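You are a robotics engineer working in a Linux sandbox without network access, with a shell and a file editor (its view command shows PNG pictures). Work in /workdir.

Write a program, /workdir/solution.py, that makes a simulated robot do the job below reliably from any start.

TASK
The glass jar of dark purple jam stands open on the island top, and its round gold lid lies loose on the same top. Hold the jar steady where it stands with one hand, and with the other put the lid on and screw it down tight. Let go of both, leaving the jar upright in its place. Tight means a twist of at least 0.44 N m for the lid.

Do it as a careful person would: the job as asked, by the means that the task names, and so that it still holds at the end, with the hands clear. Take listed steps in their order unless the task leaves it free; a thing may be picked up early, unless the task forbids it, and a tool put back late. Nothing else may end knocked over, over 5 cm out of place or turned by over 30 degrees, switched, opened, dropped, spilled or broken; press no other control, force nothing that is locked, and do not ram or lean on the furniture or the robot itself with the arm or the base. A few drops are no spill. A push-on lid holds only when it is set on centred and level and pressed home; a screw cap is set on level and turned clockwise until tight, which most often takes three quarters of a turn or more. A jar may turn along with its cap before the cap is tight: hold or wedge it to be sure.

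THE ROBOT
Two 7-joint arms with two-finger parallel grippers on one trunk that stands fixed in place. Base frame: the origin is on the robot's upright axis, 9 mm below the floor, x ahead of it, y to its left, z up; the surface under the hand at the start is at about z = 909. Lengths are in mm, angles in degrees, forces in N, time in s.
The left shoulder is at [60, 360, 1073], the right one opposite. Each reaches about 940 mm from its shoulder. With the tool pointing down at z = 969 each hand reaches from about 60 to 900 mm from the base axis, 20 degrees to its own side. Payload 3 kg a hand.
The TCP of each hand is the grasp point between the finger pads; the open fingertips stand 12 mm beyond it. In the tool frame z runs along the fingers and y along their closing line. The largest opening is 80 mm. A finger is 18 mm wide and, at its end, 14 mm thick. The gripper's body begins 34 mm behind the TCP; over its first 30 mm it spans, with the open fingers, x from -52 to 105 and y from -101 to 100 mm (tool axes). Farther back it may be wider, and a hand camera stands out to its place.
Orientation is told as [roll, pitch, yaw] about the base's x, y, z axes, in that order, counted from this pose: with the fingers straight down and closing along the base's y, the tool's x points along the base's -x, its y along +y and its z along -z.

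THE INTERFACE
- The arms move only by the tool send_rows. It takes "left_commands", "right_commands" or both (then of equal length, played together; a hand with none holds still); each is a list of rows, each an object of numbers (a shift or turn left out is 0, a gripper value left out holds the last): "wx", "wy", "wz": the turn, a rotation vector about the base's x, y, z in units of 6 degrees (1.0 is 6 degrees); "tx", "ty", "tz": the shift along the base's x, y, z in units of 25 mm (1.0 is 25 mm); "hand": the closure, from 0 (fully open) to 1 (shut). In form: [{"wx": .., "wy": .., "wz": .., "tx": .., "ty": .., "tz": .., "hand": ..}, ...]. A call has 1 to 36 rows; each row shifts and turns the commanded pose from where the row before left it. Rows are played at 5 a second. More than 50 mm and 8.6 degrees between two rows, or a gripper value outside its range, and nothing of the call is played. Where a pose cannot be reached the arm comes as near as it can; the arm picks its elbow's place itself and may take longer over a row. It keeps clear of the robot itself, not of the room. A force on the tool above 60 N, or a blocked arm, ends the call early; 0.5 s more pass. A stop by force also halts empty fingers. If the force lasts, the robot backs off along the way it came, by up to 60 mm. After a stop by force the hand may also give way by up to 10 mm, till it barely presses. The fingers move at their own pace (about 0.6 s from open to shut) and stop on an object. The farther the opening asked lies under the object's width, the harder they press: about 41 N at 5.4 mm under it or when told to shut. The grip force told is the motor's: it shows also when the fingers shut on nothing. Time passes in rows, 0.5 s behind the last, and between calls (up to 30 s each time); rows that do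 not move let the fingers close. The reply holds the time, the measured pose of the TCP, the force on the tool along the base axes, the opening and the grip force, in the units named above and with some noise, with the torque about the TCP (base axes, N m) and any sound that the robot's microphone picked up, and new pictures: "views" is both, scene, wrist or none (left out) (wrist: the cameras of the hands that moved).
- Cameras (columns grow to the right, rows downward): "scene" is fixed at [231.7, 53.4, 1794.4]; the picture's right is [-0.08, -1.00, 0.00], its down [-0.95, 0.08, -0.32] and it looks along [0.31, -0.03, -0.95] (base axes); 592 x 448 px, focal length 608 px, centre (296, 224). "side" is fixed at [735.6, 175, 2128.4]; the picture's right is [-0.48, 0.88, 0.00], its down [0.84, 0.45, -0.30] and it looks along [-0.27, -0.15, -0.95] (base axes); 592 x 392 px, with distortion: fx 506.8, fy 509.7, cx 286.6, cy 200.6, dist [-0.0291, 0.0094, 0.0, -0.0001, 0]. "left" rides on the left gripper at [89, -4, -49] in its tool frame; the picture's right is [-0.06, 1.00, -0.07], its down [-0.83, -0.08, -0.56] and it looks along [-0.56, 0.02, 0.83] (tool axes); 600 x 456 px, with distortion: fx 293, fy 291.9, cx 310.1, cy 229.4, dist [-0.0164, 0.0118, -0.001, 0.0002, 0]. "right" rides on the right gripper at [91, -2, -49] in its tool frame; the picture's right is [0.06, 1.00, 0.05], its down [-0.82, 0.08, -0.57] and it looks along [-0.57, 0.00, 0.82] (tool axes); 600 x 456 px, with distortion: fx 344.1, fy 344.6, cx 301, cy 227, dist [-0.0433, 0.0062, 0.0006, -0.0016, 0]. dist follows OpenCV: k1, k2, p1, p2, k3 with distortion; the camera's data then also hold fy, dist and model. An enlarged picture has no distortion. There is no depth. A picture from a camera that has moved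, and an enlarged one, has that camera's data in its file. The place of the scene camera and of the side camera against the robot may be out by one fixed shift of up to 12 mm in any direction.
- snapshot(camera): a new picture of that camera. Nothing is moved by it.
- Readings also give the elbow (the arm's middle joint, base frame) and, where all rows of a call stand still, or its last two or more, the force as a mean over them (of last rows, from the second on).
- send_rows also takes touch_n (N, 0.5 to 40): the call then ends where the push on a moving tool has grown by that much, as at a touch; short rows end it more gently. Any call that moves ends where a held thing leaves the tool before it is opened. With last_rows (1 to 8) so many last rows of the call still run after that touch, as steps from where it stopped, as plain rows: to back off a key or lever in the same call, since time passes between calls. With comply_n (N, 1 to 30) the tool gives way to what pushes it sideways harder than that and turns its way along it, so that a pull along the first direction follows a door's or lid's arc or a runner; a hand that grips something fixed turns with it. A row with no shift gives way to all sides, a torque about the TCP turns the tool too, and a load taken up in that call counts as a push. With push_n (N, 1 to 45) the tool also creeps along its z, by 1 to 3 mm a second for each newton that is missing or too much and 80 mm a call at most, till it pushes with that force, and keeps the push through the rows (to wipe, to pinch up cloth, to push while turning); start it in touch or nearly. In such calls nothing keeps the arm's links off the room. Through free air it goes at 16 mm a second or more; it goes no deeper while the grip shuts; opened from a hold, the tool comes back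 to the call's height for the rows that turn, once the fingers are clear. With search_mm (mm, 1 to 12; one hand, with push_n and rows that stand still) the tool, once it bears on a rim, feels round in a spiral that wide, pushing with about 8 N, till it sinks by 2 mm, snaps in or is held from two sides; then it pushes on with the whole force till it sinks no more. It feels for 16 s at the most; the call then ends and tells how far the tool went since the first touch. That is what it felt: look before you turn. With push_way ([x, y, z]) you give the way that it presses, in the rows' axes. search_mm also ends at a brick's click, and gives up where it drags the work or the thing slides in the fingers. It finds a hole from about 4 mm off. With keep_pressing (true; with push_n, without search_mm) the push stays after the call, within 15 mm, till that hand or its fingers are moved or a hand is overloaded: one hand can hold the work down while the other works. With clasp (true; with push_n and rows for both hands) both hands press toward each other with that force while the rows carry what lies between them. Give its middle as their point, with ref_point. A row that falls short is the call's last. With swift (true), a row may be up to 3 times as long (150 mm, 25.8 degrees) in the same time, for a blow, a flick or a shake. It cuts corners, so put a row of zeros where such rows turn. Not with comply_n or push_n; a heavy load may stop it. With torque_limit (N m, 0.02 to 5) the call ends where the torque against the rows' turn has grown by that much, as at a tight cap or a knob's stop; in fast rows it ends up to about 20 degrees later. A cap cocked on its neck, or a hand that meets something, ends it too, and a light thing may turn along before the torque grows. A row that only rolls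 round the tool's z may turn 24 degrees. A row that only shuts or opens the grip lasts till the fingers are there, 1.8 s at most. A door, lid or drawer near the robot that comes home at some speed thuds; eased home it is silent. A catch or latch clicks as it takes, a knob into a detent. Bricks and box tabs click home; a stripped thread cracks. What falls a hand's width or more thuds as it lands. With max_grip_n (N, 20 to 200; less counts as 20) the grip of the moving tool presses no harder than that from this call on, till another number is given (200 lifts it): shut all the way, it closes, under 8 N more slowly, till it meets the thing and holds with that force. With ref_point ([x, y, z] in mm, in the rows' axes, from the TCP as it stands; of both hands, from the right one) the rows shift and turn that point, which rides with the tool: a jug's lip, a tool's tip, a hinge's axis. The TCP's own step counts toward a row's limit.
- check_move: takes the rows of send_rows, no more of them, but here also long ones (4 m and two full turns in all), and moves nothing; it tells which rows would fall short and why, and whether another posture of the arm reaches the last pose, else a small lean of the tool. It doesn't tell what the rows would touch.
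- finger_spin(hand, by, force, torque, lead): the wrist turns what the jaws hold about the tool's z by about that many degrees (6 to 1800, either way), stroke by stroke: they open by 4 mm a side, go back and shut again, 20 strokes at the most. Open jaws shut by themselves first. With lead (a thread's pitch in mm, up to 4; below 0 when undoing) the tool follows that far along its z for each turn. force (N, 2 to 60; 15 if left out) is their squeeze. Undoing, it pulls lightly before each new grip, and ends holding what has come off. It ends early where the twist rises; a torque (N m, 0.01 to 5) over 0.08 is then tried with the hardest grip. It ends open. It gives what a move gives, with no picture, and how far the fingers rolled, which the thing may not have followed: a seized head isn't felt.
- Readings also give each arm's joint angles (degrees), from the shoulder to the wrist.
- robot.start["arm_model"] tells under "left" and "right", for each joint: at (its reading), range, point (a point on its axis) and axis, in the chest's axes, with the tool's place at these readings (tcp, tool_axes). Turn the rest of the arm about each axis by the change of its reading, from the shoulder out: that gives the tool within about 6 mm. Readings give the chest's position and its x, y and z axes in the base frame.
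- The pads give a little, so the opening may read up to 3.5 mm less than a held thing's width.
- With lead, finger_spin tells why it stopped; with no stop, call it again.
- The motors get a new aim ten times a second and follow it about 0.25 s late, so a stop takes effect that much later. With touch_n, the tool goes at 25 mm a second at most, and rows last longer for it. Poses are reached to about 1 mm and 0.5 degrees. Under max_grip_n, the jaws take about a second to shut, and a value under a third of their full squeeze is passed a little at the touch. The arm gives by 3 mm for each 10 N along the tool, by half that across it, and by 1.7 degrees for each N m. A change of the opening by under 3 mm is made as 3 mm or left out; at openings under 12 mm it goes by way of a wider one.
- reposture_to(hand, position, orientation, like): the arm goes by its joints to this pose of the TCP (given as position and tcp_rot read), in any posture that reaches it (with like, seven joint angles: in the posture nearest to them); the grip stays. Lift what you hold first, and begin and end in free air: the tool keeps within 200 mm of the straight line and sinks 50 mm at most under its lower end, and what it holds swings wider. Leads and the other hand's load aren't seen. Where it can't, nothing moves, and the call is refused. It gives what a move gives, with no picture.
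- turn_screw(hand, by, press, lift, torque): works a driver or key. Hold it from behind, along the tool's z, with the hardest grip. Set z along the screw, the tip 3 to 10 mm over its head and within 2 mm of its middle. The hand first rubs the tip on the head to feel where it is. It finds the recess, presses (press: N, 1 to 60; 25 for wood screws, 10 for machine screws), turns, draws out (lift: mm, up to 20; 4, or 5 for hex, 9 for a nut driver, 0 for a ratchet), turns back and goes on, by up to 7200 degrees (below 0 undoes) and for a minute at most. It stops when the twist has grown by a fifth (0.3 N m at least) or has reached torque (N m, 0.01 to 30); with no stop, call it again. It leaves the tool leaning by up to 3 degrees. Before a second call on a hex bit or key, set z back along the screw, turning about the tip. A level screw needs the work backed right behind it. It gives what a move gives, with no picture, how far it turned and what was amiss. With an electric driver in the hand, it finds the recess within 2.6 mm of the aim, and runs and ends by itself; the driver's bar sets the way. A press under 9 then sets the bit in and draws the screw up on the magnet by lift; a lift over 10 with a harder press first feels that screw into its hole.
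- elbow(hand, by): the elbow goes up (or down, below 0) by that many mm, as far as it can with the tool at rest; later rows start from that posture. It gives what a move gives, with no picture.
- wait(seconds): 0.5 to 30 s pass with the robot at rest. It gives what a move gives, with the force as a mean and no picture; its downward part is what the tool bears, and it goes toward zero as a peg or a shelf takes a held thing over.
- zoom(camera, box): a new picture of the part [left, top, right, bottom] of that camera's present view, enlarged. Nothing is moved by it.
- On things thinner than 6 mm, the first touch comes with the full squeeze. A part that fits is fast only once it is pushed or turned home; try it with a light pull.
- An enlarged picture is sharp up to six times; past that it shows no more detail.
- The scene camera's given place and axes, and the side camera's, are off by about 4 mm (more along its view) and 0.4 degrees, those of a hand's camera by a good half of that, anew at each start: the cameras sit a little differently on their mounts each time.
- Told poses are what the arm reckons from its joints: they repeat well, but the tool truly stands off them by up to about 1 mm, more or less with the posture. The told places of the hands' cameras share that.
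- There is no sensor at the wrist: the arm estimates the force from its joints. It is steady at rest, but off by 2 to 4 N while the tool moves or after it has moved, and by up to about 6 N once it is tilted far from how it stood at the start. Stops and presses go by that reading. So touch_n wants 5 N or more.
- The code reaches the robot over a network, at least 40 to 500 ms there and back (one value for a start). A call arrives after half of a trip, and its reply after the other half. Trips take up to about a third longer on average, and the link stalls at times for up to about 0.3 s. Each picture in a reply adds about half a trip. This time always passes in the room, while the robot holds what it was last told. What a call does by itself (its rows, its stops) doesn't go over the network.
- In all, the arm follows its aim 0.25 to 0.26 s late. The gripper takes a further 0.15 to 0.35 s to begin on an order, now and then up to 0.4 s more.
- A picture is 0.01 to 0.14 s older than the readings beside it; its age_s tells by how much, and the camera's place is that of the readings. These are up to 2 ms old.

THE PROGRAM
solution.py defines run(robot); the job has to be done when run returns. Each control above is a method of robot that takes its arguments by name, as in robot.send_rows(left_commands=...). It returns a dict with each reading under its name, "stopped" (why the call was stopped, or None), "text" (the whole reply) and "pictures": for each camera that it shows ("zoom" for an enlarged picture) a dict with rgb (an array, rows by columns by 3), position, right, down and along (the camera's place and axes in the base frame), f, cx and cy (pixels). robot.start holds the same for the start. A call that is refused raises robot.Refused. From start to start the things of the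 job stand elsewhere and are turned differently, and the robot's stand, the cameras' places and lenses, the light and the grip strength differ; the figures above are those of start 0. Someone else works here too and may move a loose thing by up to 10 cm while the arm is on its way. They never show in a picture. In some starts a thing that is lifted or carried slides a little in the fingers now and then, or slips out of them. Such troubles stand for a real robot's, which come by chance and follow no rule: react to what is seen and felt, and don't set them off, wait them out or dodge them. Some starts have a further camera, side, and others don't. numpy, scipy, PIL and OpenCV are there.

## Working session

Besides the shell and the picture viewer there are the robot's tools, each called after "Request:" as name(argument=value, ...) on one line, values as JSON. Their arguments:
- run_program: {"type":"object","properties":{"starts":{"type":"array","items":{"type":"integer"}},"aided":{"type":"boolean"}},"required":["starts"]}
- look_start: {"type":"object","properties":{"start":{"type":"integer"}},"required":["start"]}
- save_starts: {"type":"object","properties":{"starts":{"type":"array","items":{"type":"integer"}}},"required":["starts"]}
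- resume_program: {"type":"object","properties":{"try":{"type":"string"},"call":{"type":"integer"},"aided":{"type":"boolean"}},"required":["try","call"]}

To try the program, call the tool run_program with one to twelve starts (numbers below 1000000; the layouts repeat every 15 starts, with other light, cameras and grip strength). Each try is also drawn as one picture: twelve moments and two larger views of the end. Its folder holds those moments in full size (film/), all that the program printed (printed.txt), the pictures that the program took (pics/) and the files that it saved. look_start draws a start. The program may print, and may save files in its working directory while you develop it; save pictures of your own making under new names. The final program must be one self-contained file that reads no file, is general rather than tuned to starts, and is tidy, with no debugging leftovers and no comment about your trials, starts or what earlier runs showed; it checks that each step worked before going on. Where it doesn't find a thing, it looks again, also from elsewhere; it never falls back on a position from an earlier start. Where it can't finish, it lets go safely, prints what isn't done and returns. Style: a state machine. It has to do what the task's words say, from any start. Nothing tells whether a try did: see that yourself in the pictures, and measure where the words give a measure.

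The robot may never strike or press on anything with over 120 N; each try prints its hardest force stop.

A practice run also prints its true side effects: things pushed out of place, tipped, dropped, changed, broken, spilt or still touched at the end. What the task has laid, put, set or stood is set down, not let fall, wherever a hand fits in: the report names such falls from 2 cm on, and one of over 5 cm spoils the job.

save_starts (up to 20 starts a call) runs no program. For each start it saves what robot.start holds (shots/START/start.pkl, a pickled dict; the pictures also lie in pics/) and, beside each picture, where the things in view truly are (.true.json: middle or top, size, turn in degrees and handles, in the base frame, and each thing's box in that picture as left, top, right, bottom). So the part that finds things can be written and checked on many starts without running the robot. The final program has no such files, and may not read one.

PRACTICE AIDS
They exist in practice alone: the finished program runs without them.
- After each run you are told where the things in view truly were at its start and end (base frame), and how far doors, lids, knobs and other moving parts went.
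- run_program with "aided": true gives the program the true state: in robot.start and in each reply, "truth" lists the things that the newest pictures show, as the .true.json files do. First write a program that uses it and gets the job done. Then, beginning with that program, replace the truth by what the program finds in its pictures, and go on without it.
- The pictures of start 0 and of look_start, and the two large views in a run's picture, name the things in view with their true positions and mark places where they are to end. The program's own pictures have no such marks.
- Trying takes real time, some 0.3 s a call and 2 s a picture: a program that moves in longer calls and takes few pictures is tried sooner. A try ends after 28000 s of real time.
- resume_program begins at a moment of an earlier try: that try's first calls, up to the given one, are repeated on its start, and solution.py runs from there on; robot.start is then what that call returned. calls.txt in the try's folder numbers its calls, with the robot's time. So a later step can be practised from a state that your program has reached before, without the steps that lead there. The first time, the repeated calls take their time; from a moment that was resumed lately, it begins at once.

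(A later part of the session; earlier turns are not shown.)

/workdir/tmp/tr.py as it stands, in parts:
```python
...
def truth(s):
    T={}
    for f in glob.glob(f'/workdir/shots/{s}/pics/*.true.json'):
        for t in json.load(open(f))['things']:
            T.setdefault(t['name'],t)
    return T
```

```bash
cd /workdir; python3 -c "
import pickle,json,glob,numpy as np
from PIL import Image
for c in ['left','right','side']:
  ims=[]
  for s in range(18):
    d=pickle.load(open(f'shots/{s}/start.pkl','rb'))
    if c in d['pictures']: ims.append(d['pictures'][c]['rgb'])
    else: ims.append(np.zeros((10,10,3),np.uint8))
  for k in range(0,18,9):
    W=Image.new('RGB',(3*610,3*460))
    for i,im in enumerate(ims[k:k+9]): W.paste(Image.fromarray(im),((i%3)*610,(i//3)*460))
    W.save(f'tmp/{c}{k}.png')
for s in range(20):
    d=pickle.load(open(f'shots/{s}/start.pkl','rb'))
    for c,p in d['pictures'].items():
        pos=p['position']-(np.array(d[c+'_position']) if c in('left','right') else 0)
        print(s,c,pos.round(0),p['along'].round(2),p['right'].round(2),p['f'],p.get('model'),p.get('dist'))
"
```

```text
0 scene [ 232.   53. 1794.] [ 0.31 -0.02 -0.95] [-0.08 -1.    0.  ] 607.7 None None
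0 right [-90.  -3.  49.] [ 0.57  0.   -0.82] [-0.06  1.   -0.04] 344.1 radial [-0.0433  0.0062  0.0006 -0.0016  0.    ]
0 left [-88.  -4.  49.] [ 0.56  0.03 -0.83] [0.06 1.   0.07] 293.0 radial [-0.0164  0.0118 -0.001   0.0002  0.    ]
0 side [ 736.  175. 2128.] [-0.27 -0.15 -0.95] [-0.48  0.88  0.  ] 506.8 radial [-0.0291  0.0094  0.     -0.0001  0.    ]
1 scene [ -69.   -0. 1516.] [ 0.76 -0.   -0.64] [-0. -1.  0.] 245.5 None None
1 right [-85.  -2.  49.] [ 0.61 -0.06 -0.79] [ 0.04  1.   -0.04] 354.9 radial [-0.0131 -0.0016  0.0008 -0.0005  0.    ]
1 left [-85.  -3.  50.] [ 0.51 -0.01 -0.86] [-0.02  1.   -0.02] 293.8 radial [ 0.0207  0.0052 -0.0006 -0.0024  0.    ]
1 side [ 921. -472. 1584.] [-0.54  0.43 -0.73] [0.62 0.78 0.  ] 506.8 radial [-0.0609  0.0212 -0.0009  0.0007  0.    ]
2 scene [ 537.  785. 1872.] [-0.   -0.72 -0.7 ] [-1.  0.  0.] 615.4 None None
2 right [-89.   4.  50.] [ 0.55  0.02 -0.84] [0.06 1.   0.06] 361.1 radial [ 0.0206 -0.0157 -0.0002  0.0005  0.    ]
2 left [-91.  -1.  52.] [ 0.61  0.02 -0.79] [0.02 1.   0.05] 343.1 radial [-0.0156  0.0187 -0.0002  0.0021  0.    ]
2 side [1112.   24. 1620.] [-0.68 -0.04 -0.73] [-0.06  1.    0.  ] 506.8 radial [-0.039   0.0073 -0.0022  0.0007  0.    ]
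3 scene [ -68.   -4. 1517.] [ 0.77 -0.03 -0.63] [-0.04 -1.    0.  ] 295.5 None None
3 right [-90.  -2.  49.] [ 0.59 -0.03 -0.8 ] [-0.04  1.   -0.06] 344.1 radial [ 0.0183 -0.0053 -0.0012 -0.0005  0.    ]
3 left [-88.   1.  54.] [ 0.6  0.  -0.8] [-0.05  1.   -0.04] 295.1 radial [-0.0396  0.015  -0.0009  0.0008  0.    ]
3 side [ 420.  111. 1780.] [ 0.16 -0.   -0.99] [-0.01 -1.    0.  ] 470.3 radial [-0.0776  0.0188 -0.0002 -0.0003  0.    ]
4 scene [ -75.   -9. 1506.] [ 0.69 -0.07 -0.72] [-0.1 -1.   0. ] 243.7 None None
4 right [-84.  -1.  52.] [ 0.51 -0.06 -0.86] [-0.03  1.   -0.09] 344.9 radial [-0.0271  0.0036 -0.     -0.0002  0.    ]
4 left [-88.   5.  48.] [ 0.56 -0.04 -0.83] [-0.05  1.   -0.07] 314.7 radial [-0.0493  0.0282  0.0015  0.0001  0.    ]
4 side [ 316. -170. 1714.] [ 0.38  0.18 -0.91] [ 0.43 -0.9   0.  ] 496.8 radial [-0.0175  0.013   0.0014  0.0001  0.    ]
5 scene [ -67.  -24. 1526.] [ 0.81 -0.2  -0.56] [-0.24 -0.97  0.  ] 264.2 None None
5 right [-89.   4.  54.] [ 0.5   0.05 -0.86] [-0.1   0.99 -0.  ] 333.3 radial [-0.0051  0.0086  0.0018  0.0013  0.    ]
5 left [-88.  -5.  51.] [ 0.61 -0.05 -0.79] [-0.02  1.   -0.08] 304.3 radial [-0.0059  0.0045 -0.0005  0.      0.    ]
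5 side [ 673.   50. 1878.] [-0.15 -0.02 -0.99] [-0.14  0.99  0.  ] 506.8 radial [-0.0517  0.0173 -0.0003  0.0011  0.    ]
6 scene [1065.  794. 1594.] [-0.49 -0.72 -0.49] [-0.83  0.56  0.  ] 615.4 None None
6 right [-83.   1.  51.] [ 0.51  0.01 -0.86] [0.05 1.   0.04] 354.7 radial [-0.0037 -0.001  -0.0015  0.001   0.    ]
6 left [-85.   0.  50.] [ 0.52 -0.03 -0.85] [-0.03  1.   -0.05] 357.6 radial [-0.0028 -0.0049 -0.0015  0.001   0.    ]
6 side [ -370. -1433.  2019.] [ 0.5   0.72 -0.48] [ 0.82 -0.57  0.  ] 522.2 radial [-0.0353  0.011  -0.0007 -0.0006  0.    ]
7 scene [ 434.  -68. 1875.] [ 0.23  0.16 -0.96] [ 0.57 -0.82  0.  ] 615.4 None None
7 right [-84.  -2.  50.] [ 0.63  0.01 -0.78] [0.02 1.   0.03] 305.4 radial [-0.0343  0.0242 -0.0006  0.0001  0.    ]
7 left [-88.   3.  51.] [ 0.58 -0.06 -0.81] [ 0.07  1.   -0.02] 309.3 radial [-0.0209  0.0018  0.0007 -0.0004  0.    ]
8 scene [ 968. -121. 1732.] [-0.52  0.24 -0.82] [0.42 0.91 0.  ] 550.4 None None
8 right [-87.   2.  49.] [ 0.49  0.05 -0.87] [-0.04  1.    0.04] 371.7 radial [-0.0168  0.0141  0.0003  0.0009  0.    ]
8 left [-89.   4.  52.] [ 0.54  0.06 -0.84] [0.04 0.99 0.1 ] 339.6 radial [-0.0013 -0.0001  0.0001  0.      0.    ]
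8 side [ 378.  -12. 1857.] [ 0.24  0.12 -0.96] [ 0.44 -0.9   0.  ] 517.0 radial [-0.075   0.0264 -0.0003  0.0008  0.    ]
9 scene [ 687.  157. 1731.] [-0.28  0.06 -0.96] [0.22 0.98 0.  ] 615.4 None None
9 right [-87.   3.  54.] [ 0.55 -0.03 -0.83] [-0.03  1.   -0.06] 338.4 radial [ 0.0153  0.017  -0.0021  0.0011  0.    ]
9 left [-87.   4.  54.] [ 0.57 -0.03 -0.82] [0.08 1.   0.02] 317.1 radial [-0.0448  0.0008  0.0007  0.0001  0.    ]
9 side [ 121.  201. 2033.] [ 0.38 -0.04 -0.93] [-0.11 -0.99  0.  ] 511.9 radial [-0.08    0.0228  0.0011  0.001   0.    ]
10 scene [ -64.   22. 1535.] [ 0.85  0.19 -0.48] [ 0.22 -0.98  0.  ] 280.7 None None
10 right [-88.  -4.  53.] [ 0.57  0.06 -0.82] [-0.11  0.99 -0.01] 327.3 radial [ 0.0181  0.0167 -0.0003  0.0008  0.    ]
10 left [-83.  -3.  49.] [ 0.56 -0.03 -0.83] [-0.07  0.99 -0.08] 370.7 radial [-0.0545 -0.0046  0.0015  0.0007  0.    ]
10 side [ 459.  -30. 1847.] [ 0.08  0.18 -0.98] [ 0.91 -0.41  0.  ] 527.4 radial [-0.0745  0.0192 -0.0002 -0.0019  0.    ]
11 scene [ 893. -617. 1495.] [-0.54  0.54 -0.64] [0.71 0.71 0.  ] 615.4 None None
11 right [-90.   3.  55.] [ 0.49 -0.05 -0.87] [-0.05  1.   -0.09] 310.6 radial [-0.0064  0.0075 -0.0005  0.0011  0.    ]
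11 left [-93.  -1.  54.] [ 0.62 -0.01 -0.78] [0.08 1.   0.06] 299.8 radial [ 0.0135 -0.0003  0.0002 -0.0005  0.    ]
11 side [1058.   73. 1496.] [-0.77 -0.27 -0.58] [-0.33  0.94  0.  ] 490.8 radial [-0.0655  0.0119 -0.0014 -0.0003  0.    ]
12 scene [ 793.   63. 1892.] [-0.28 -0.1  -0.95] [-0.33  0.94  0.  ] 615.4 None None
12 right [-87.   4.  50.] [ 0.56 -0.05 -0.83] [-0.03  1.   -0.08] 314.2 radial [-0.0133  0.0109  0.0002  0.0004  0.    ]
12 left [-91.   3.  53.] [ 0.62 -0.06 -0.79] [-0.03  1.   -0.09] 357.2 radial [ 0.0107 -0.0105  0.0012  0.0001  0.    ]
12 side [ 299.  140. 2216.] [ 0.29 -0.13 -0.95] [-0.42 -0.91  0.  ] 527.4 radial [-0.0825  0.016  -0.0002  0.0002  0.    ]
13 scene [1001. -306. 1566.] [-0.62  0.31 -0.72] [0.44 0.9  0.  ] 615.4 None None
13 right [-89.   4.  51.] [ 0.53 -0.07 -0.85] [-0.02  1.   -0.09] 360.9 radial [-0.0076  0.0012  0.      0.      0.    ]
13 left [-86.   5.  50.] [ 0.63 -0.03 -0.78] [0.07 1.   0.02] 355.6 radial [-0.0456  0.0238 -0.0001 -0.0017  0.    ]
13 side [ 847.  524. 1444.] [-0.41 -0.76 -0.51] [-0.88  0.48  0.  ] 501.1 radial [-0.0563  0.0222  0.0008 -0.0016  0.    ]
14 scene [ 916. -173. 1673.] [-0.55  0.3  -0.78] [0.48 0.88 0.  ] 615.4 None None
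14 right [-90.   1.  54.] [ 0.49  0.04 -0.87] [-0.04  1.    0.02] 308.7 radial [-0.053   0.0184  0.0007  0.001   0.    ]
14 left [-90.  -5.  52.] [ 0.53  0.02 -0.85] [-0.02  1.    0.01] 333.1 radial [ 0.0195  0.0078 -0.0009 -0.0028  0.    ]
14 side [ 208. -144. 1772.] [ 0.4   0.21 -0.89] [ 0.46 -0.89  0.  ] 506.8 radial [-0.0501  0.029   0.0008  0.0002  0.    ]
15 scene [ 478. -100. 1858.] [-0.04  0.16 -0.99] [0.97 0.22 0.  ] 615.4 None None
15 right [-88.   3.  51.] [ 0.62 -0.05 -0.78] [-0.01  1.   -0.07] 313.8 radial [-0.0065 -0.0053  0.0011  0.0015  0.    ]
15 left [-82.   2.  48.] [ 0.55  0.03 -0.83] [-0.08  1.   -0.02] 308.8 radial [-0.0087  0.0152  0.0008  0.0022  0.    ]
16 scene [ -65.  -23. 1531.] [ 0.83 -0.19 -0.52] [-0.22 -0.97  0.  ] 249.4 None None
16 right [-86.  -3.  52.] [ 0.61 -0.06 -0.79] [0.12 0.99 0.01] 317.5 radial [-0.0348  0.0103 -0.0003  0.0007  0.    ]
16 left [-89.  -3.  51.] [ 0.5  -0.01 -0.86] [-0.07  1.   -0.05] 331.4 radial [-0.0062 -0.0079  0.0006  0.0005  0.    ]
16 side [ 873. -364. 1681.] [-0.42  0.34 -0.84] [0.63 0.78 0.  ] 504.5 radial [-0.078   0.0386  0.0003  0.0013  0.    ]
17 scene [ 534.  683. 1942.] [ 0.   -0.64 -0.77] [-1.   -0.01  0.  ] 615.4 None None
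17 right [-88.  -7.  50.] [ 0.59  0.03 -0.81] [0.01 1.   0.04] 341.2 radial [-0.0448  0.0237  0.0017 -0.0008  0.    ]
17 left [-89.   6.  53.] [ 0.58 -0.06 -0.81] [ 0.04  1.   -0.05] 340.9 radial [ 0.0096  0.0072 -0.0005 -0.0008  0.    ]
17 side [1000.  189. 1676.] [-0.57 -0.32 -0.76] [-0.49  0.87  0.  ] 506.8 radial [-0.0305  0.0098 -0.0014 -0.0031  0.    ]
18 scene [ -62.  -16. 1537.] [ 0.88 -0.14 -0.46] [-0.15 -0.99  0.  ] 289.5 None None
18 right [-85.  -5.  53.] [ 0.61  0.07 -0.79] [-0.08  1.    0.03] 343.2 radial [ 0.0111 -0.0075  0.0001  0.0008  0.    ]
18 left [-91.   2.  50.] [ 0.51  0.05 -0.86] [-0.04  1.    0.03] 362.0 radial [-0.0385  0.0093 -0.0014 -0.0016  0.    ]
18 side [1200.  178. 1879.] [-0.62 -0.15 -0.77] [-0.24  0.97  0.  ] 538.0 radial [-0.085   0.0272  0.0005 -0.002   0.    ]
19 scene [ -68.  -32. 1530.] [ 0.81 -0.27 -0.53] [-0.31 -0.95  0.  ] 220.9 None None
19 right [-86.  -1.  53.] [ 0.6  -0.07 -0.8 ] [ 0.07  1.   -0.03] 309.4 radial [ 0.0051 -0.0123 -0.001  -0.0011  0.    ]
19 left [-92.   1.  54.] [ 0.59 -0.03 -0.81] [-0.01  1.   -0.05] 368.4 radial [-0.0357  0.0018  0.0001 -0.0001  0.    ]
19 side [ 995. -165. 1602.] [-0.56  0.16 -0.81] [0.28 0.96 0.  ] 522.2 radial [-0.0633  0.0171 -0.0015 -0.0011  0.    ]
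```

View /workdir/tmp/right0.png

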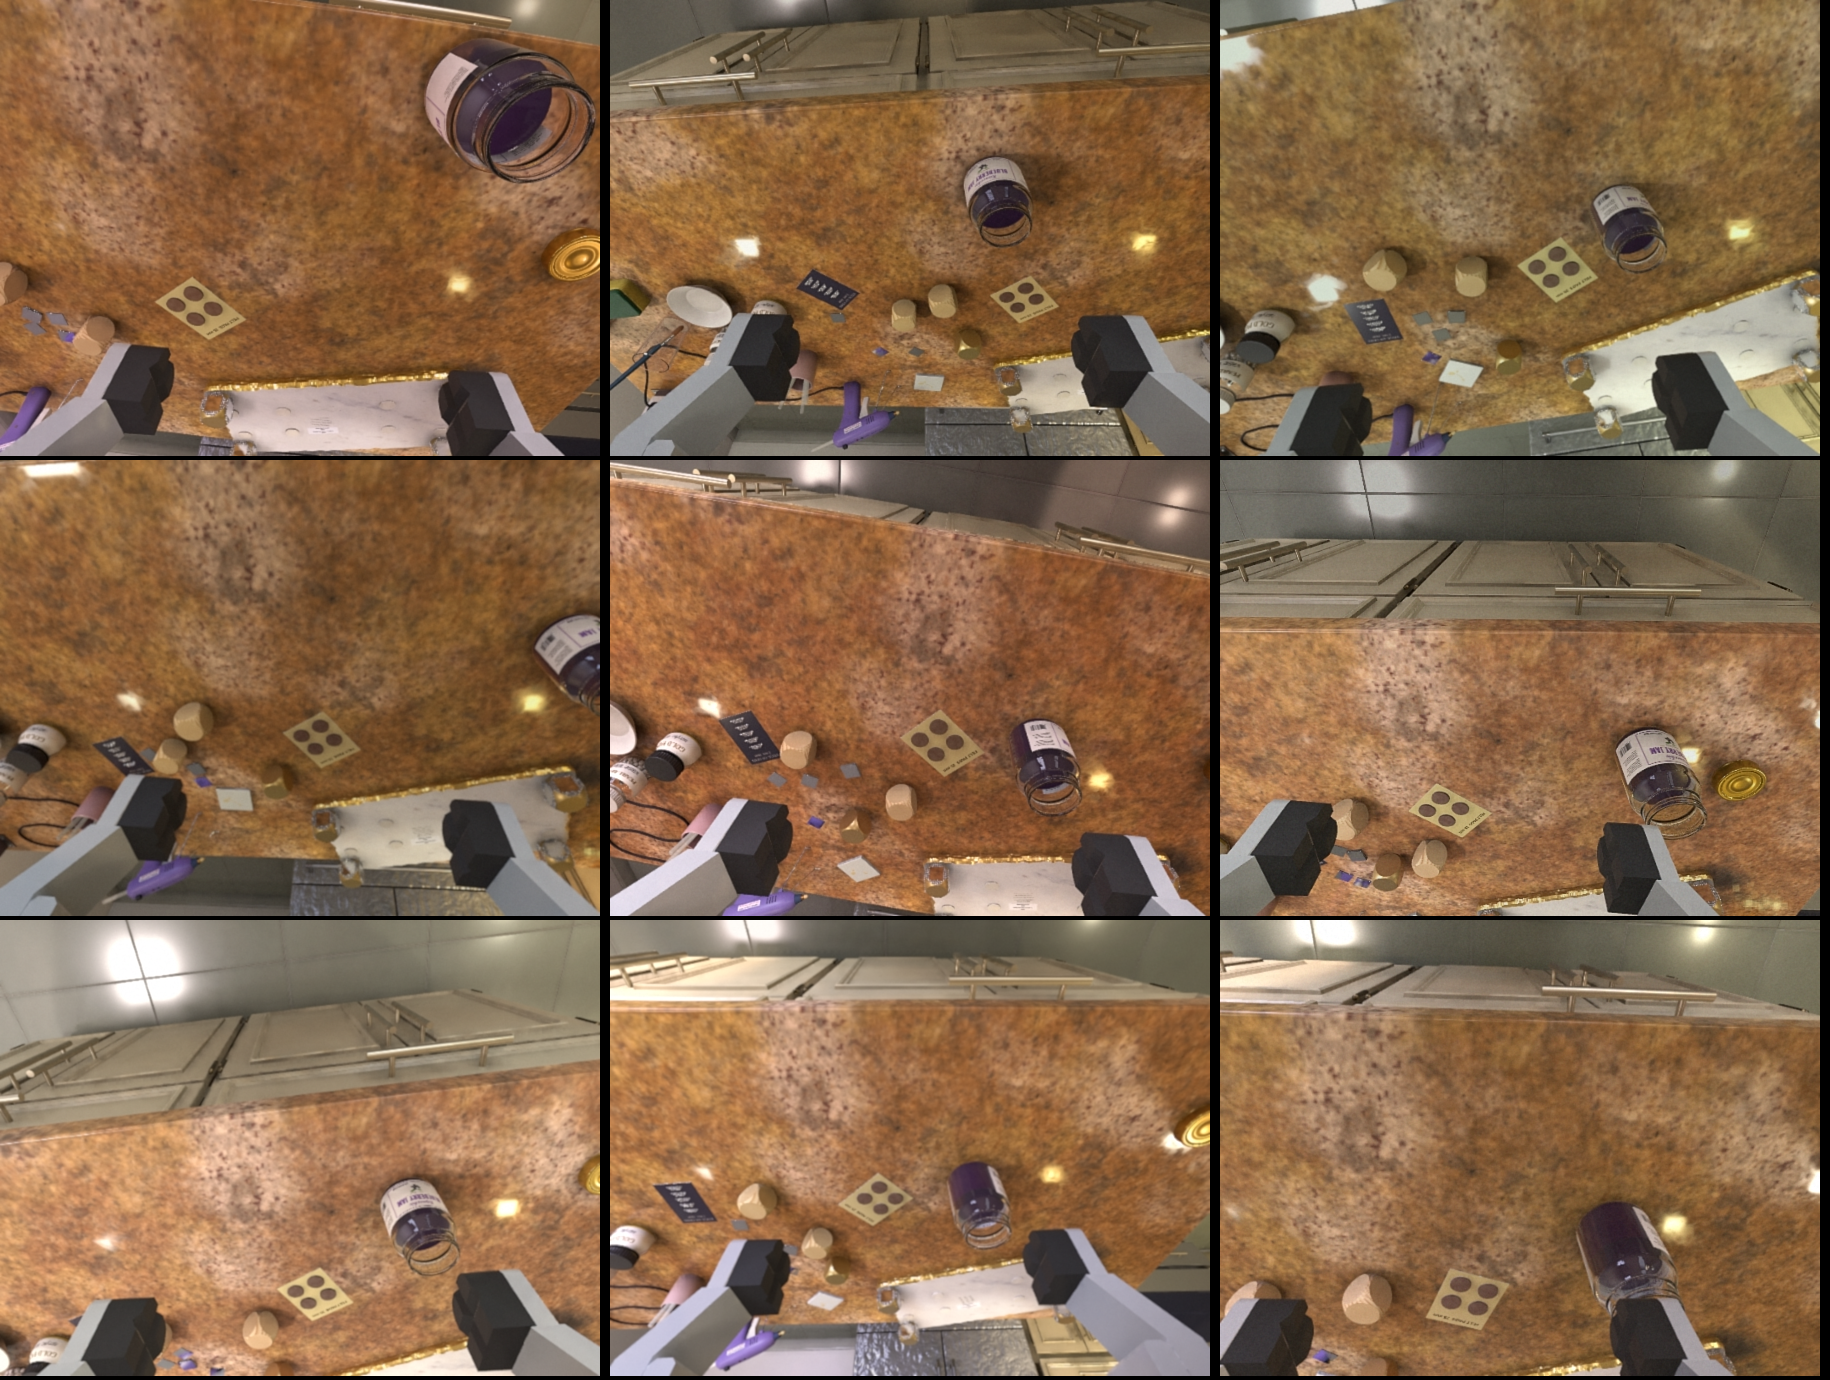

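View /workdir/tmp/left0.png

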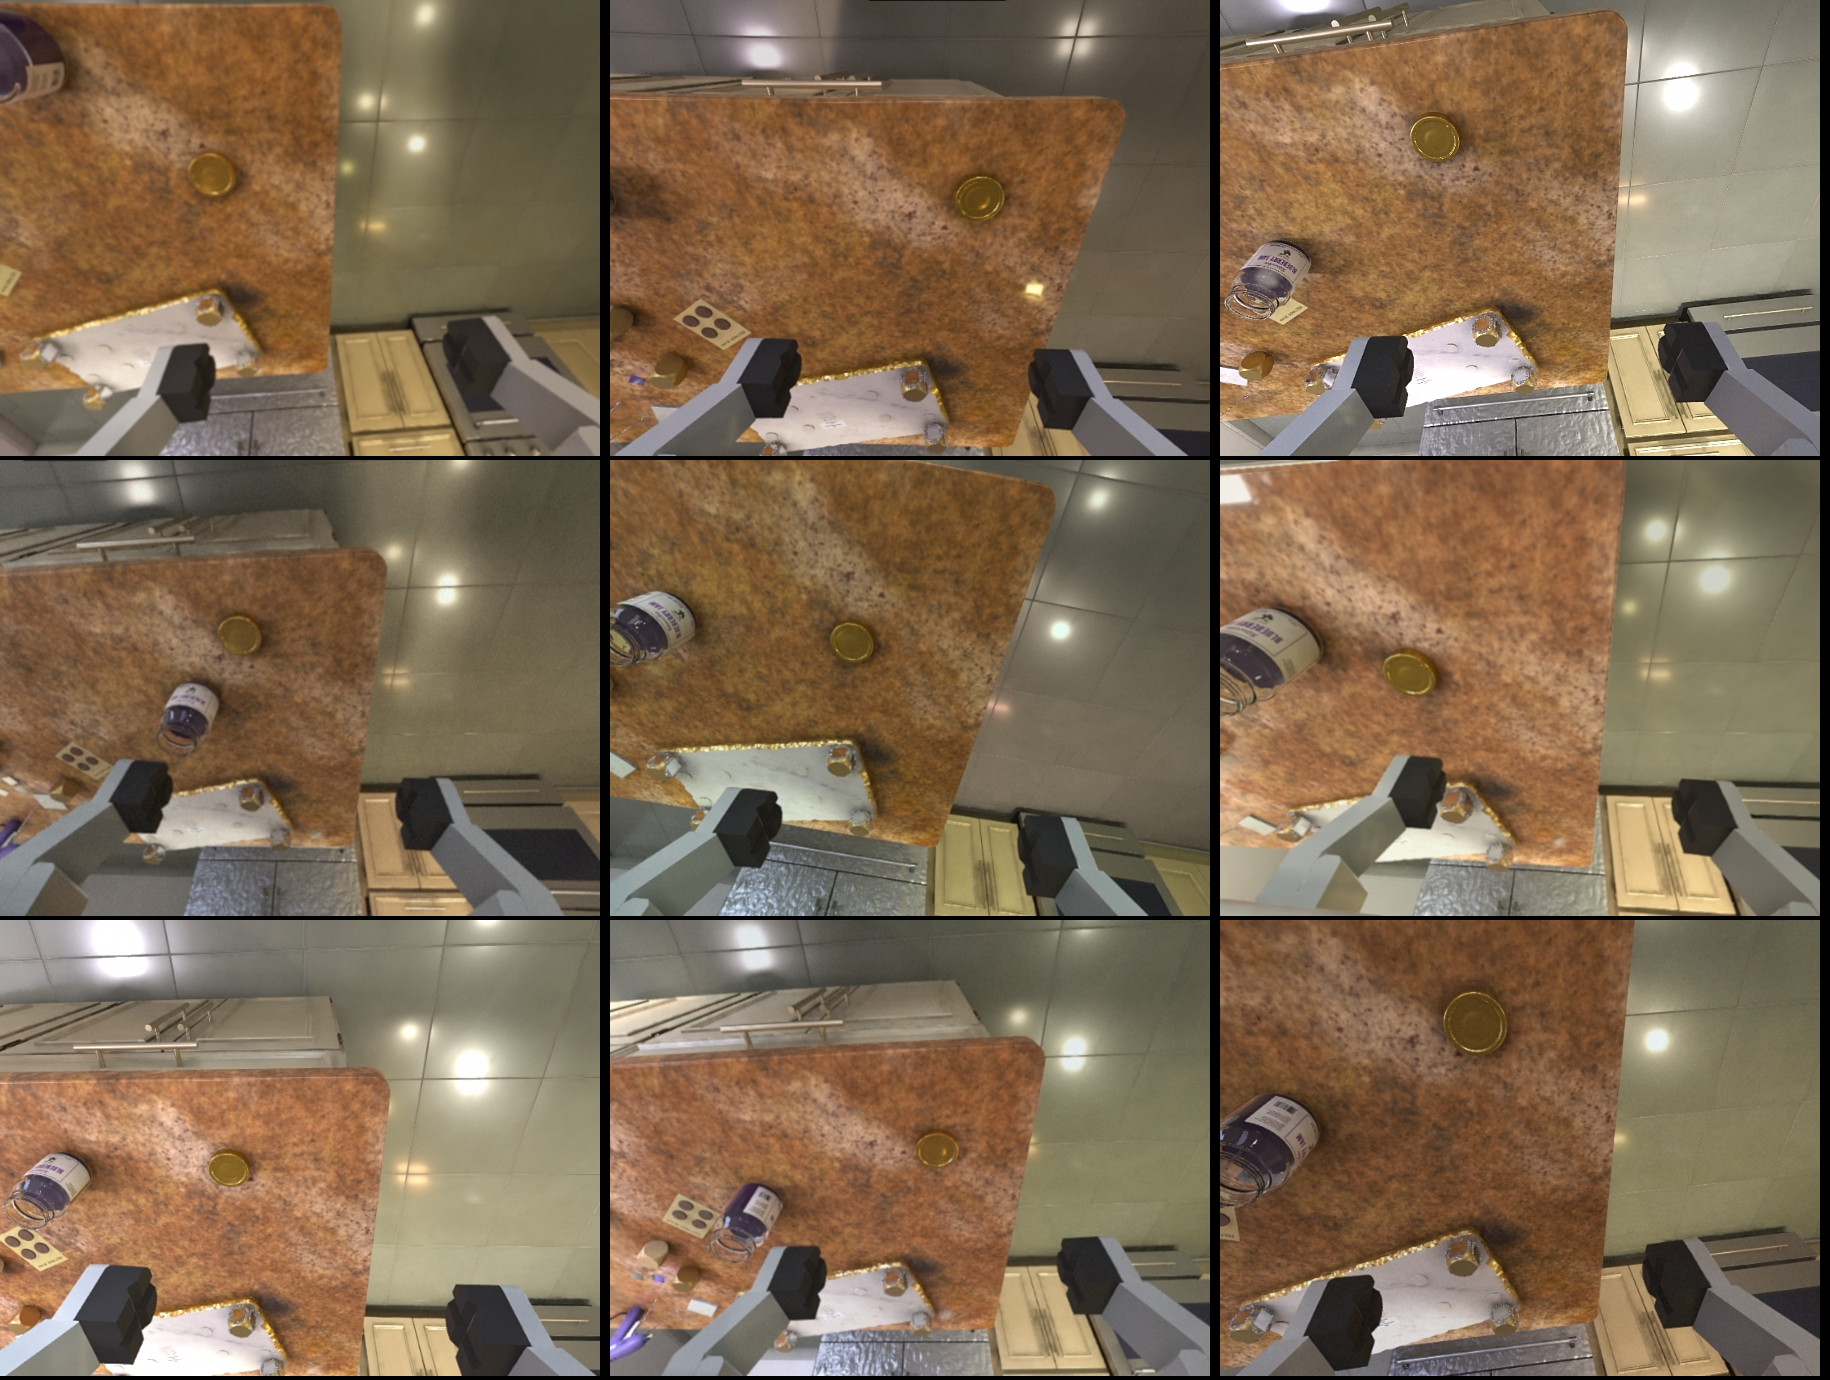

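```bash
cd /workdir; mkdir -p dev; cat > dev/base.py <<'E'
import numpy as np, cv2, pickle
from scipy.spatial.transform import Rotation as Rot
R0=np.diag([-1.,1,-1])
def rpy2R(a): return Rot.from_euler('xyz',a,degrees=True).as_matrix()@R0
def R2rpy(R): return Rot.from_matrix(R@R0.T).as_euler('xyz',degrees=True)
def Rz(a): return Rot.from_euler('z',a,degrees=True).as_matrix()
def down(yaw): return Rz(yaw)@R0
def level(az,pitch=0):
    a=np.radians(az);p=np.radians(pitch)
    z=np.array([np.cos(a)*np.cos(p),np.sin(a)*np.cos(p),-np.sin(p)]);x=np.array([np.cos(a)*np.sin(p),np.sin(a)*np.sin(p),np.cos(p)])
    return np.column_stack([x,np.cross(z,x),z])
class B:
    def __init__(s,robot):
        s.r=robot;s.last=robot.start
    def pose(s,h): return np.array(s.last[h+'_position'],float),rpy2R(s.last[h+'_tcp_rot'])
    def call(s,name,**k):
        o=getattr(s.r,name)(**k)
        if 'left_position' in o: s.last=o
        return o
    def rows(s,h,p,R=None,step=40,ang=8,hand=None):
        p0,Ra=s.pose(h); R=Ra if R is None else R
        d=np.array(p,float)-p0; w=Rot.from_matrix(R@Ra.T).as_rotvec(degrees=True)
        n=max(1,int(np.ceil(max(np.linalg.norm(d)/step,np.linalg.norm(w)/ang))))
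        row=dict(zip(('tx','ty','tz','wx','wy','wz'),map(float,np.r_[d/25/n,w/6/n])))
        if hand is not None: row['hand']=hand
        return [dict(row) for _ in range(n)]
    def move(s,h,p,R=None,step=40,ang=8,hand=None,**k):
        rows=s.rows(h,p,R,step,ang,hand)
        for i in range(0,len(rows),36):
            o=s.call('send_rows',**{h+'_commands':rows[i:i+36]},**k)
            if o['stopped']: break
        return o
    def show(s,tag,h=None):
        o=s.last
        for hh in ([h] if h else ['left','right']):
            print(tag,hh,'t',o['time'],o[hh+'_position'],o[hh+'_tcp_rot'],'F',o[hh+'_force'],'M',o[hh+'_moment'],'w',o[hh+'_width'],o[hh+'_finger_force'],'q',o[hh+'_joint angles'],'stop',o['stopped'])
E
cat > dev/kin.py <<'E'
import numpy as np,pickle
from scipy.spatial.transform import Rotation as Rot
from scipy.optimize import least_squares
def rod(a,t):
    K=np.array([[0,-a[2],a[1]],[a[2],0,-a[0]],[-a[1],a[0],0]]);return np.eye(3)+np.sin(t)*K+(1-np.cos(t))*K@K
class Arm:
    def __init__(s,m,chest):
        s.at=np.array(m['at']);s.rng=np.array(m['range']);s.pt=np.array(m['point'])+chest;s.ax=np.array(m['axis']);s.ax/=np.linalg.norm(s.ax,axis=1)[:,None]
        s.tcp=np.array(m['tcp'])+chest;s.R=np.array(m['tool_axes']).T
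    def fk(s,q):
        R=np.eye(3);t=np.zeros(3);P=[];A=[]
        for i in range(7):
            P.append(R@s.pt[i]+t);A.append(R@s.ax[i])
            Q=rod(s.ax[i],np.radians(q[i]-s.at[i]))
            t=t+R@(s.pt[i]-Q@s.pt[i]);R=R@Q
        return R@s.tcp+t,R@s.R,np.array(P),np.array(A)
    def ik(s,p,R,q0,n=60,centre=0.0):
        q=np.array(q0,float);mid=s.rng.mean(1);half=(s.rng[:,1]-s.rng[:,0])/2
        for k in range(n):
            t,Q,P,A=s.fk(q)
            e=np.r_[(p-t)/300,Rot.from_matrix(R@Q.T).as_rotvec()]
            J=np.vstack([np.cross(A,t-P).T/300,A.T])
            Ji=J.T@np.linalg.inv(J@J.T+1e-3*np.eye(6))
            dq=Ji@e
            if k<n-8: dq+=(np.eye(7)-Ji@J)@(-centre*((q-mid)/half)**5)
            dq*=min(1,0.3/max(1e-9,np.abs(dq).max()))
            q=np.clip(q+np.degrees(dq),s.rng[:,0],s.rng[:,1])
        return q,np.linalg.norm(e)*300
E
cat > tmp/ik1.py <<'E'
import sys;sys.path[:0]=['dev','tmp']
from base import *;from kin import *;from tr import *
for s in [0,1,2,3,7,9,11,12,13]:
    d=pickle.load(open(f'shots/{s}/start.pkl','rb'));A=Arm(d['arm_model']['right'],np.array([0,0,1073.]))
    j=truth(s)['blueberry jam jar'];zt=j['foot_top_z'][0]
    print('start',s,j['centre'],'bearing',round(np.degrees(np.arctan2(j['centre'][1]+360,j['centre'][0]-60))))
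    for az in [30,45,60,75,90,105,120]:
        R=level(az);p=np.array([*j['centre'][:2],zt+60])-R[:,2]*10
        best=None
        for q0 in ([-10,30,0,110,90,60,0],[-10,30,0,110,-90,60,0],[-10,30,0,110,90,60,-90],[-10,30,0,110,-90,60,-90],[-10,30,0,110,-90,60,90],[-10,30,0,110,90,60,-170],[-10,30,0,110,-90,60,-170]):
            q,e=A.ik(p,R,q0,centre=0.5)
            m=np.minimum(q-A.rng[:,0],A.rng[:,1]-q).min()
            t,Q,P,_=A.fk(q)
            if e<1 and (best is None or m>best[0]): best=(m,q.round(),(P[3]-[0,0,zt]).round(),(P[4]-[0,0,zt]).round())
        print('   ',az,best and (round(best[0]),*best[1:]))
E
python3 tmp/ik1.py
```

```text
start 0 [493.0, -34.0, 963.0] bearing 37
    30 None
    45 (1, array([-39.,  14.,  69., 153., 163.,  65.,  -6.]), array([ 190., -367.,  464.]), array([ 346., -194.,  147.]))
    60 (24, array([-38.,  15.,  62., 150., 139.,  64.,   4.]), array([ 199., -377.,  459.]), array([ 379., -219.,  148.]))
    75 (30, array([-38.,  20.,  58., 144., 116.,  63.,  14.]), array([ 220., -397.,  446.]), array([ 417., -238.,  146.]))
    90 (37, array([-34.,  24.,  51., 137.,  95.,  67.,  23.]), array([ 243., -407.,  430.]), array([ 458., -251.,  141.]))
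    105 (46, array([ -1.,  23.,  15., 128.,  85.,  86.,  30.]), array([ 255., -343.,  425.]), array([ 506., -255.,  136.]))
    120 (58, array([ 47.,  35., -38., 116.,  88., 116.,  32.]), array([ 259., -223.,  384.]), array([ 561., -245.,  135.]))
start 1 [588.0, -295.0, 934.0] bearing 7
    30 (23, array([-53.,  15.,  46., 151., 140.,  69.,   4.]), array([ 189., -432.,  479.]), array([ 397., -399.,  148.]))
    45 (28, array([-38.,  15.,  26., 146., 119.,  74.,  14.]), array([ 204., -425.,  474.]), array([ 419., -433.,  145.]))
    60 (36, array([-63.,  27.,  49., 138.,  94.,  67.,  20.]), array([ 203., -504.,  443.]), array([ 453., -468.,  143.]))
    75 (45, array([-23.,  24.,   6., 129.,  87.,  89.,  27.]), array([ 252., -431.,  442.]), array([ 493., -494.,  138.]))
    90 (57, array([-17.,  31.,  -0., 117.,  75.,  99.,  31.]), array([ 282., -430.,  417.]), array([ 543., -512.,  136.]))
    105 (61, array([-18.,  38.,   2., 104.,  64., 108.,  34.]), array([ 308., -437.,  386.]), array([ 597., -517.,  133.]))
    120 (53, array([-16.,  46.,   2.,  90.,  54., 118.,  36.]), array([ 334., -434.,  350.]), array([ 652., -508.,  132.]))
start 2 [755.0, -102.0, 944.0] bearing 20
    30 (8, array([-39.,  57.,  62., 109., 156.,  40., -31.]), array([ 329., -481.,  316.]), array([ 590., -250.,  135.]))
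    45 (35, array([-36.,  54.,  58., 106., 129.,  35.,  -5.]), array([ 327., -470.,  328.]), array([ 607., -261.,  148.]))
    60 (50, array([-30.,  49.,  48., 103., 104.,  43.,  22.]), array([ 328., -444.,  344.]), array([ 618., -274.,  142.]))
    75 (53, array([-18.,  46.,  31.,  96.,  91.,  61.,  38.]), array([ 336., -407.,  344.]), array([ 647., -298.,  129.]))
    90 (48, array([-9., 51., 18., 83., 81., 79., 48.]), array([ 355., -382.,  314.]), array([ 690., -319.,  119.]))
    105 (37, array([-3., 62., 10., 63., 75., 96., 56.]), array([ 377., -363.,  254.]), array([ 741., -331.,  109.]))
    120 None
start 3 [687.0, 93.0, 958.0] bearing 36
    30 (1, array([  88.,   56.,  -58.,  103., -163.,   40.,   32.]), array([138., -77., 307.]), array([476.,  25., 134.]))
    45 (7, array([-18.,  57.,  60., 102., 157.,  37., -30.]), array([ 356., -380.,  302.]), array([564., -91., 137.]))
    60 (37, array([-18.,  58.,  60.,  98., 127.,  29.,  -4.]), array([ 358., -382.,  297.]), array([584., -98., 148.]))
    75 (47, array([-12.,  52.,  50.,  96., 101.,  39.,  25.]), array([ 350., -359.,  315.]), array([ 595., -107.,  140.]))
    90 (49, array([-2., 50., 33., 89., 88., 58., 42.]), array([ 348., -324.,  315.]), array([ 628., -124.,  126.]))
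    105 (44, array([ 7., 55., 19., 75., 80., 77., 52.]), array([ 358., -293.,  281.]), array([ 676., -135.,  114.]))
    120 (29, array([14., 70., 11., 48., 75., 96., 63.]), array([ 371., -267.,  199.]), array([ 727., -134.,  100.]))
start 7 [754.0, -110.0, 1011.0] bearing 20
    30 (4, array([-33.,  39.,  55., 112., 160.,  40., -16.]), array([ 294., -433.,  334.]), array([ 578., -240.,  145.]))
    45 (33, array([-36.,  42.,  57., 108., 131.,  36.,   4.]), array([ 299., -448.,  322.]), array([ 596., -259.,  148.]))
    60 (58, array([-31.,  40.,  48., 106., 106.,  45.,  28.]), array([ 302., -433.,  325.]), array([ 610., -277.,  138.]))
    75 (60, array([-19.,  39.,  30.,  99.,  92.,  63.,  43.]), array([ 314., -402.,  319.]), array([ 640., -304.,  125.]))
    90 (55, array([-10.,  44.,  18.,  86.,  82.,  80.,  51.]), array([ 338., -384.,  289.]), array([ 685., -327.,  115.]))
    105 (44, array([-4., 55., 10., 66., 76., 97., 59.]), array([ 366., -368.,  231.]), array([ 737., -339.,  105.]))
    120 None
start 9 [542.0, 160.0, 906.0] bearing 47
    30 (20, array([ 100.,   48.,  -49.,  115., -144.,   48.,   13.]), array([ 76., -82., 389.]), array([345.,  68., 146.]))
    45 (2, array([ 110.,   63.,  -62.,  117., -162.,   52.,   43.]), array([ 27., -55., 329.]), array([346.,  49., 125.]))
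    60 (16, array([-15.,  60.,  61., 114., 148.,  43., -30.]), array([ 363., -368.,  340.]), array([471., -50., 136.]))
    75 (41, array([-13.,  57.,  57., 111., 123.,  38.,  -5.]), array([ 357., -356.,  355.]), array([493., -51., 148.]))
    90 (48, array([ -5.,  51.,  47., 107., 100.,  48.,  19.]), array([ 345., -327.,  374.]), array([513., -57., 143.]))
    105 (50, array([  6.,  49.,  31., 100.,  87.,  64.,  34.]), array([ 339., -289.,  373.]), array([550., -62., 133.]))
    120 (48, array([29., 51.,  1., 86., 89., 90., 43.]), array([ 321., -216.,  352.]), array([599., -58., 125.]))
start 11 [522.0, -380.0, 908.0] bearing -2
    30 (16, array([-48.,  11.,  24., 158., 124.,  80.,   7.]), array([ 176., -440.,  507.]), array([ 329., -480.,  147.]))
    45 (23, array([-38.,  15.,   9., 151., 105.,  84.,  13.]), array([ 194., -447.,  497.]), array([ 354., -519.,  146.]))
    60 (32, array([-31.,  20.,   0., 142.,  89.,  90.,  18.]), array([ 218., -453.,  482.]), array([ 390., -554.,  144.]))
    75 (42, array([-25.,  25.,  -5., 132.,  77.,  98.,  22.]), array([ 246., -457.,  463.]), array([ 434., -581.,  142.]))
    90 (53, array([-22.,  31.,  -8., 121.,  66., 106.,  24.]), array([ 274., -457.,  439.]), array([ 487., -597.,  141.]))
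    105 (62, array([-27.,  37.,   1., 109.,  53., 111.,  26.]), array([ 289., -476.,  414.]), array([ 540., -600.,  139.]))
    120 (56, array([-24.,  43.,   1.,  98.,  44., 120.,  26.]), array([ 314., -470.,  385.]), array([ 597., -587.,  139.]))
start 12 [718.0, -61.0, 1030.0] bearing 24
    30 None
    45 (22, array([-29.,  32.,  53., 113., 142.,  39.,   4.]), array([ 276., -404.,  337.]), array([ 560., -210.,  148.]))
    60 (50, array([-41.,  49.,  69., 109., 107.,  29.,  17.]), array([ 305., -474.,  280.]), array([ 587., -236.,  144.]))
    75 (66, array([-18.,  33.,  35., 105.,  97.,  59.,  40.]), array([ 293., -387.,  323.]), array([ 607., -256.,  128.]))
    90 (61, array([-9., 38., 22., 95., 85., 75., 49.]), array([ 316., -370.,  299.]), array([ 651., -278.,  118.]))
    105 (53, array([-3., 46., 13., 79., 78., 92., 56.]), array([ 345., -354.,  256.]), array([ 704., -290.,  109.]))
    120 (38, array([  8.,  61.,  -4.,  52.,  83., 113.,  64.]), array([ 374., -323.,  176.]), array([ 758., -289.,   98.]))
start 13 [649.0, -149.0, 898.0] bearing 20
    30 (14, array([-56.,  60.,  65., 132., 150.,  50., -38.]), array([ 286., -558.,  351.]), array([ 488., -304.,  130.]))
    45 (35, array([-50.,  49.,  59., 129., 129.,  47., -11.]), array([ 286., -516.,  400.]), array([ 508., -315.,  146.]))
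    60 (49, array([-37.,  39.,  43., 125., 110.,  57.,  11.]), array([ 290., -462.,  431.]), array([ 525., -328.,  146.]))
    75 (56, array([-25.,  38.,  28., 118.,  95.,  69.,  25.]), array([ 304., -429.,  429.]), array([ 557., -349.,  140.]))
    90 (58, array([-14.,  41.,  15., 108.,  83.,  83.,  33.]), array([ 324., -403.,  410.]), array([ 601., -366.,  134.]))
    105 (51, array([-7., 48.,  7., 94., 73., 97., 39.]), array([ 347., -385.,  376.]), array([ 652., -373.,  129.]))
    120 (42, array([ -3.,  57.,   3.,  77.,  66., 110.,  43.]), array([ 369., -371.,  327.]), array([ 705., -367.,  124.]))
```

```bash
cd /workdir; cat > dev/e1.py <<'E'
def run(robot):
    b=B(robot); P={}
    def keep(n,o,c): P[n]=dict(o['pictures'][c],L=b.pose('left'),R=b.pose('right'))
    # jar and lid close-ups
    o=b.move('right',[480,-200,1100],down(90),views='wrist'); print(o['text']); keep('j1',o,'right')
    o=b.move('left',[650,129,1050],down(0),views='wrist'); keep('l1',o,'left')
    o=robot.zoom(camera='left',box=[200,120,420,340]); print(o['text']); print({k:v for k,v in o['pictures']['zoom'].items() if k!='rgb'},o['pictures']['zoom']['rgb'].shape, list(o)); keep('l1z',o,'zoom')
    b.move('left',[550,150,1250],down(0))
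    b.move('right',[550,-200,1250],down(90))
    print(robot.check_move(right_commands=b.rows('right',[550,-150,1250],level(90,-20)))['text'])
    o=b.call('reposture_to',hand='right',position=[550,-150,1250],orientation=R2rpy(level(90,-20)).tolist()); print(o['text'])
    keep('g1',robot.snapshot(camera='right'),'right')
    keep('g1z',robot.zoom(camera='right',box=[150,40,450,340]),'zoom')
    b.move('left',[550,150,1250],down(-90))
    keep('g2z',robot.zoom(camera='right',box=[150,40,450,340]),'zoom')
    b.move('left',[550,150,1250],down(0))
    b.move('left',[550,150,1250],down(90))
    keep('g3z',robot.zoom(camera='right',box=[150,40,450,340]),'zoom')
    b.show('end')
    pickle.dump(P,open('P.pkl','wb'))
E
cat dev/base.py dev/e1.py > solution.py
```

```text
(no output)
```

Request:
run_program(starts=[0], aided=true)

```text
start 0: the program ran to its end; ended at 22 s after 14 calls; force stops 0; side effects: none; picture: runs/002_start0/film.png
truly, at the start (base frame, mm): blueberry jam jar middle [493.0, -34.0, 963.0], turned 61.0 degrees; felt pad middle [750.0, -286.0, 911.0], turned -76.0 degrees; lid middle [643.0, 129.0, 917.0], turned -34.0 degrees; felt pad middle [775.0, -263.0, 911.0], turned -2.0 degrees; felt pad backing card middle [782.0, -280.0, 910.0], turned -48.0 degrees; felt pad middle [773.0, -311.0, 911.0], turned -39.0 degrees; felt pad middle [797.0, -288.0, 911.0], turned 35.0 degrees; left island drawer middle [633.0, -63.0, 755.0], slid to 0.0 (shut 0.0, open 329.0)
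truly, at the end (base frame, mm): blueberry jam jar middle [493.0, -34.0, 963.0], turned 61.0 degrees; lid middle [643.0, 129.0, 917.0], turned -34.0 degrees; felt pad middle [750.0, -286.0, 911.0], turned -76.0 degrees; felt pad middle [775.0, -263.0, 911.0], turned -2.0 degrees; felt pad backing card middle [782.0, -280.0, 910.0], turned -48.0 degrees; felt pad middle [773.0, -311.0, 911.0], turned -39.0 degrees; felt pad middle [797.0, -288.0, 911.0], turned 35.0 degrees
truly, parts that move: left island drawer slides from 0 (shut) to 329 (open) mm: 0 at the start, 0 to 0 on the way, 0 at the end
time: 3.0
left_position: [577.6, 251.7, 1250.9]
left_tcp_rot: [0.0, 0.0, 0.0]
left_force: [-0.8, -0.3, -0.1]
left_moment: [0.17, -0.06, 0.0]
left_width: 80.0
left_finger_force: 0.0
left_joint angles: [6.5, -5.3, 5.0, 98.2, 0.5, 87.0, 11.5]
left_elbow: [112.0, 347.1, 1395.0]
right_position: [480.0, -199.4, 1100.6]
right_tcp_rot: [0.0, 0.0, 90.1]
right_force: [-0.1, -0.1, 0.9]
right_moment: [0.04, 0.16, -0.08]
right_width: 80.0
right_finger_force: 0.0
right_joint angles: [25.6, -18.2, -4.4, 133.8, -1.5, 64.5, -67.9]
right_elbow: [44.0, -375.1, 1399.0]
right joints allow a turn about the tool's z of: [230.0, -150.0]
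chest position: [0.2, 0.2, 1073.0]
chest axes: [[1.0, 0.0, 0.0], [0.0, 1.0, 0.0], [0.0, 0.0, 1.0]]
2.04 times; it has an f, cx and cy of its own
{'position': array([ 562.3,  125.3, 1098.7]), 'right': array([0.0564, 0.996 , 0.0699]), 'down': array([ 0.8264, -0.0858,  0.5564]), 'along': array([ 0.5602,  0.0263, -0.8279]), 'f': 599.1, 'cx': 300.1, 'cy': 224.9, 'age_s': 0.025} (453, 600, 3) ['stopped', 'text', '2.04 times; it has an f, cx and cy of its own', 'truth', 'pictures']
right hand would fall short: row 23 (row 23: joint 5, 6 at its end (1 is at the shoulder); short by 2.0 mm and 8.0 degrees; another posture of the arm reaches the last pose)
time: 12.3
left_position: [550.1, 150.2, 1249.7]
left_tcp_rot: [0.0, 0.0, 0.0]
left_force: [0.2, 0.0, -0.4]
left_moment: [0.27, 0.14, 0.06]
left_width: 80.0
left_finger_force: 0.0
left_joint angles: [12.2, -4.6, 10.4, 97.6, 0.8, 87.0, 22.6]
left_elbow: [111.0, 334.0, 1395.0]
right_position: [550.0, -149.9, 1250.3]
right_tcp_rot: [-179.9, 70.0, 90.2]
right_force: [0.7, 1.5, 0.8]
right_moment: [-0.08, -0.27, 0.2]
right_width: 80.0
right_finger_force: 0.1
right_joint angles: [88.7, -30.4, -78.5, 130.0, 88.4, 75.6, 51.9]
right_elbow: [137.2, -508.1, 1353.9]
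chest position: [0.2, 0.3, 1073.0]
chest axes: [[1.0, 0.0, 0.0], [0.0, 1.0, -0.0001], [0.0, 0.0001, 1.0]]
end left t 21.6 [550.3, 150.0, 1249.8] [0.3, 0.0, 90.5] F [-0.2, -1.4, -1.2] M [0.32, 0.28, 0.0] w 80.0 0.1 q [9.1, -4.4, 13.3, 97.2, 1.1, 87.4, 112.8] stop None
end right t 21.6 [550.1, -150.0, 1250.4] [179.8, 70.1, 89.9] F [1.0, 1.8, 0.9] M [-0.16, -0.27, 0.22] w 80.0 0.1 q [88.6, -30.4, -78.5, 130.0, 88.3, 75.6, 51.9] stop None
```

```bash
cd /workdir; ls runs/002_start0 runs/002_start0/pics; cat runs/002_start0/calls.txt | cut -c1-200; python3 -c "
import pickle,numpy as np
from PIL import Image
P=pickle.load(open('runs/002_start0/P.pkl','rb'))
W=Image.new('RGB',(3*610,2*610))
for i,k in enumerate(['j1','l1z','g1','g1z','g2z','g3z']): W.paste(Image.fromarray(P[k]['rgb']),((i%3)*610,(i//3)*610))
W.save('tmp/a.png')"
```

```text
runs/002_start0:
P.pkl
calls.txt
film
film.png
pics
printed.txt
solution.py

runs/002_start0/pics:
000_left.json
000_left.png
000_right.json
000_right.png
000_scene.json
000_scene.png
000_side.json
000_side.png
001_right.json
001_right.png
002_left.json
002_left.png
004_zoom.json
004_zoom.png
010_right.json
010_right.png
011_zoom.json
011_zoom.png
013_zoom.json
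013_zoom.png
017_zoom.json
017_zoom.png
1 3.0 s send_rows
2 5.0 s send_rows
3 5.2 s zoom
4 7.0 s send_rows
5 8.6 s send_rows
6 8.7 s check_move
7 12.3 s reposture_to
8 12.4 s snapshot
9 12.5 s zoom
10 15.5 s send_rows
11 15.6 s zoom
12 18.7 s send_rows
13 21.6 s send_rows
14 21.7 s zoom
```

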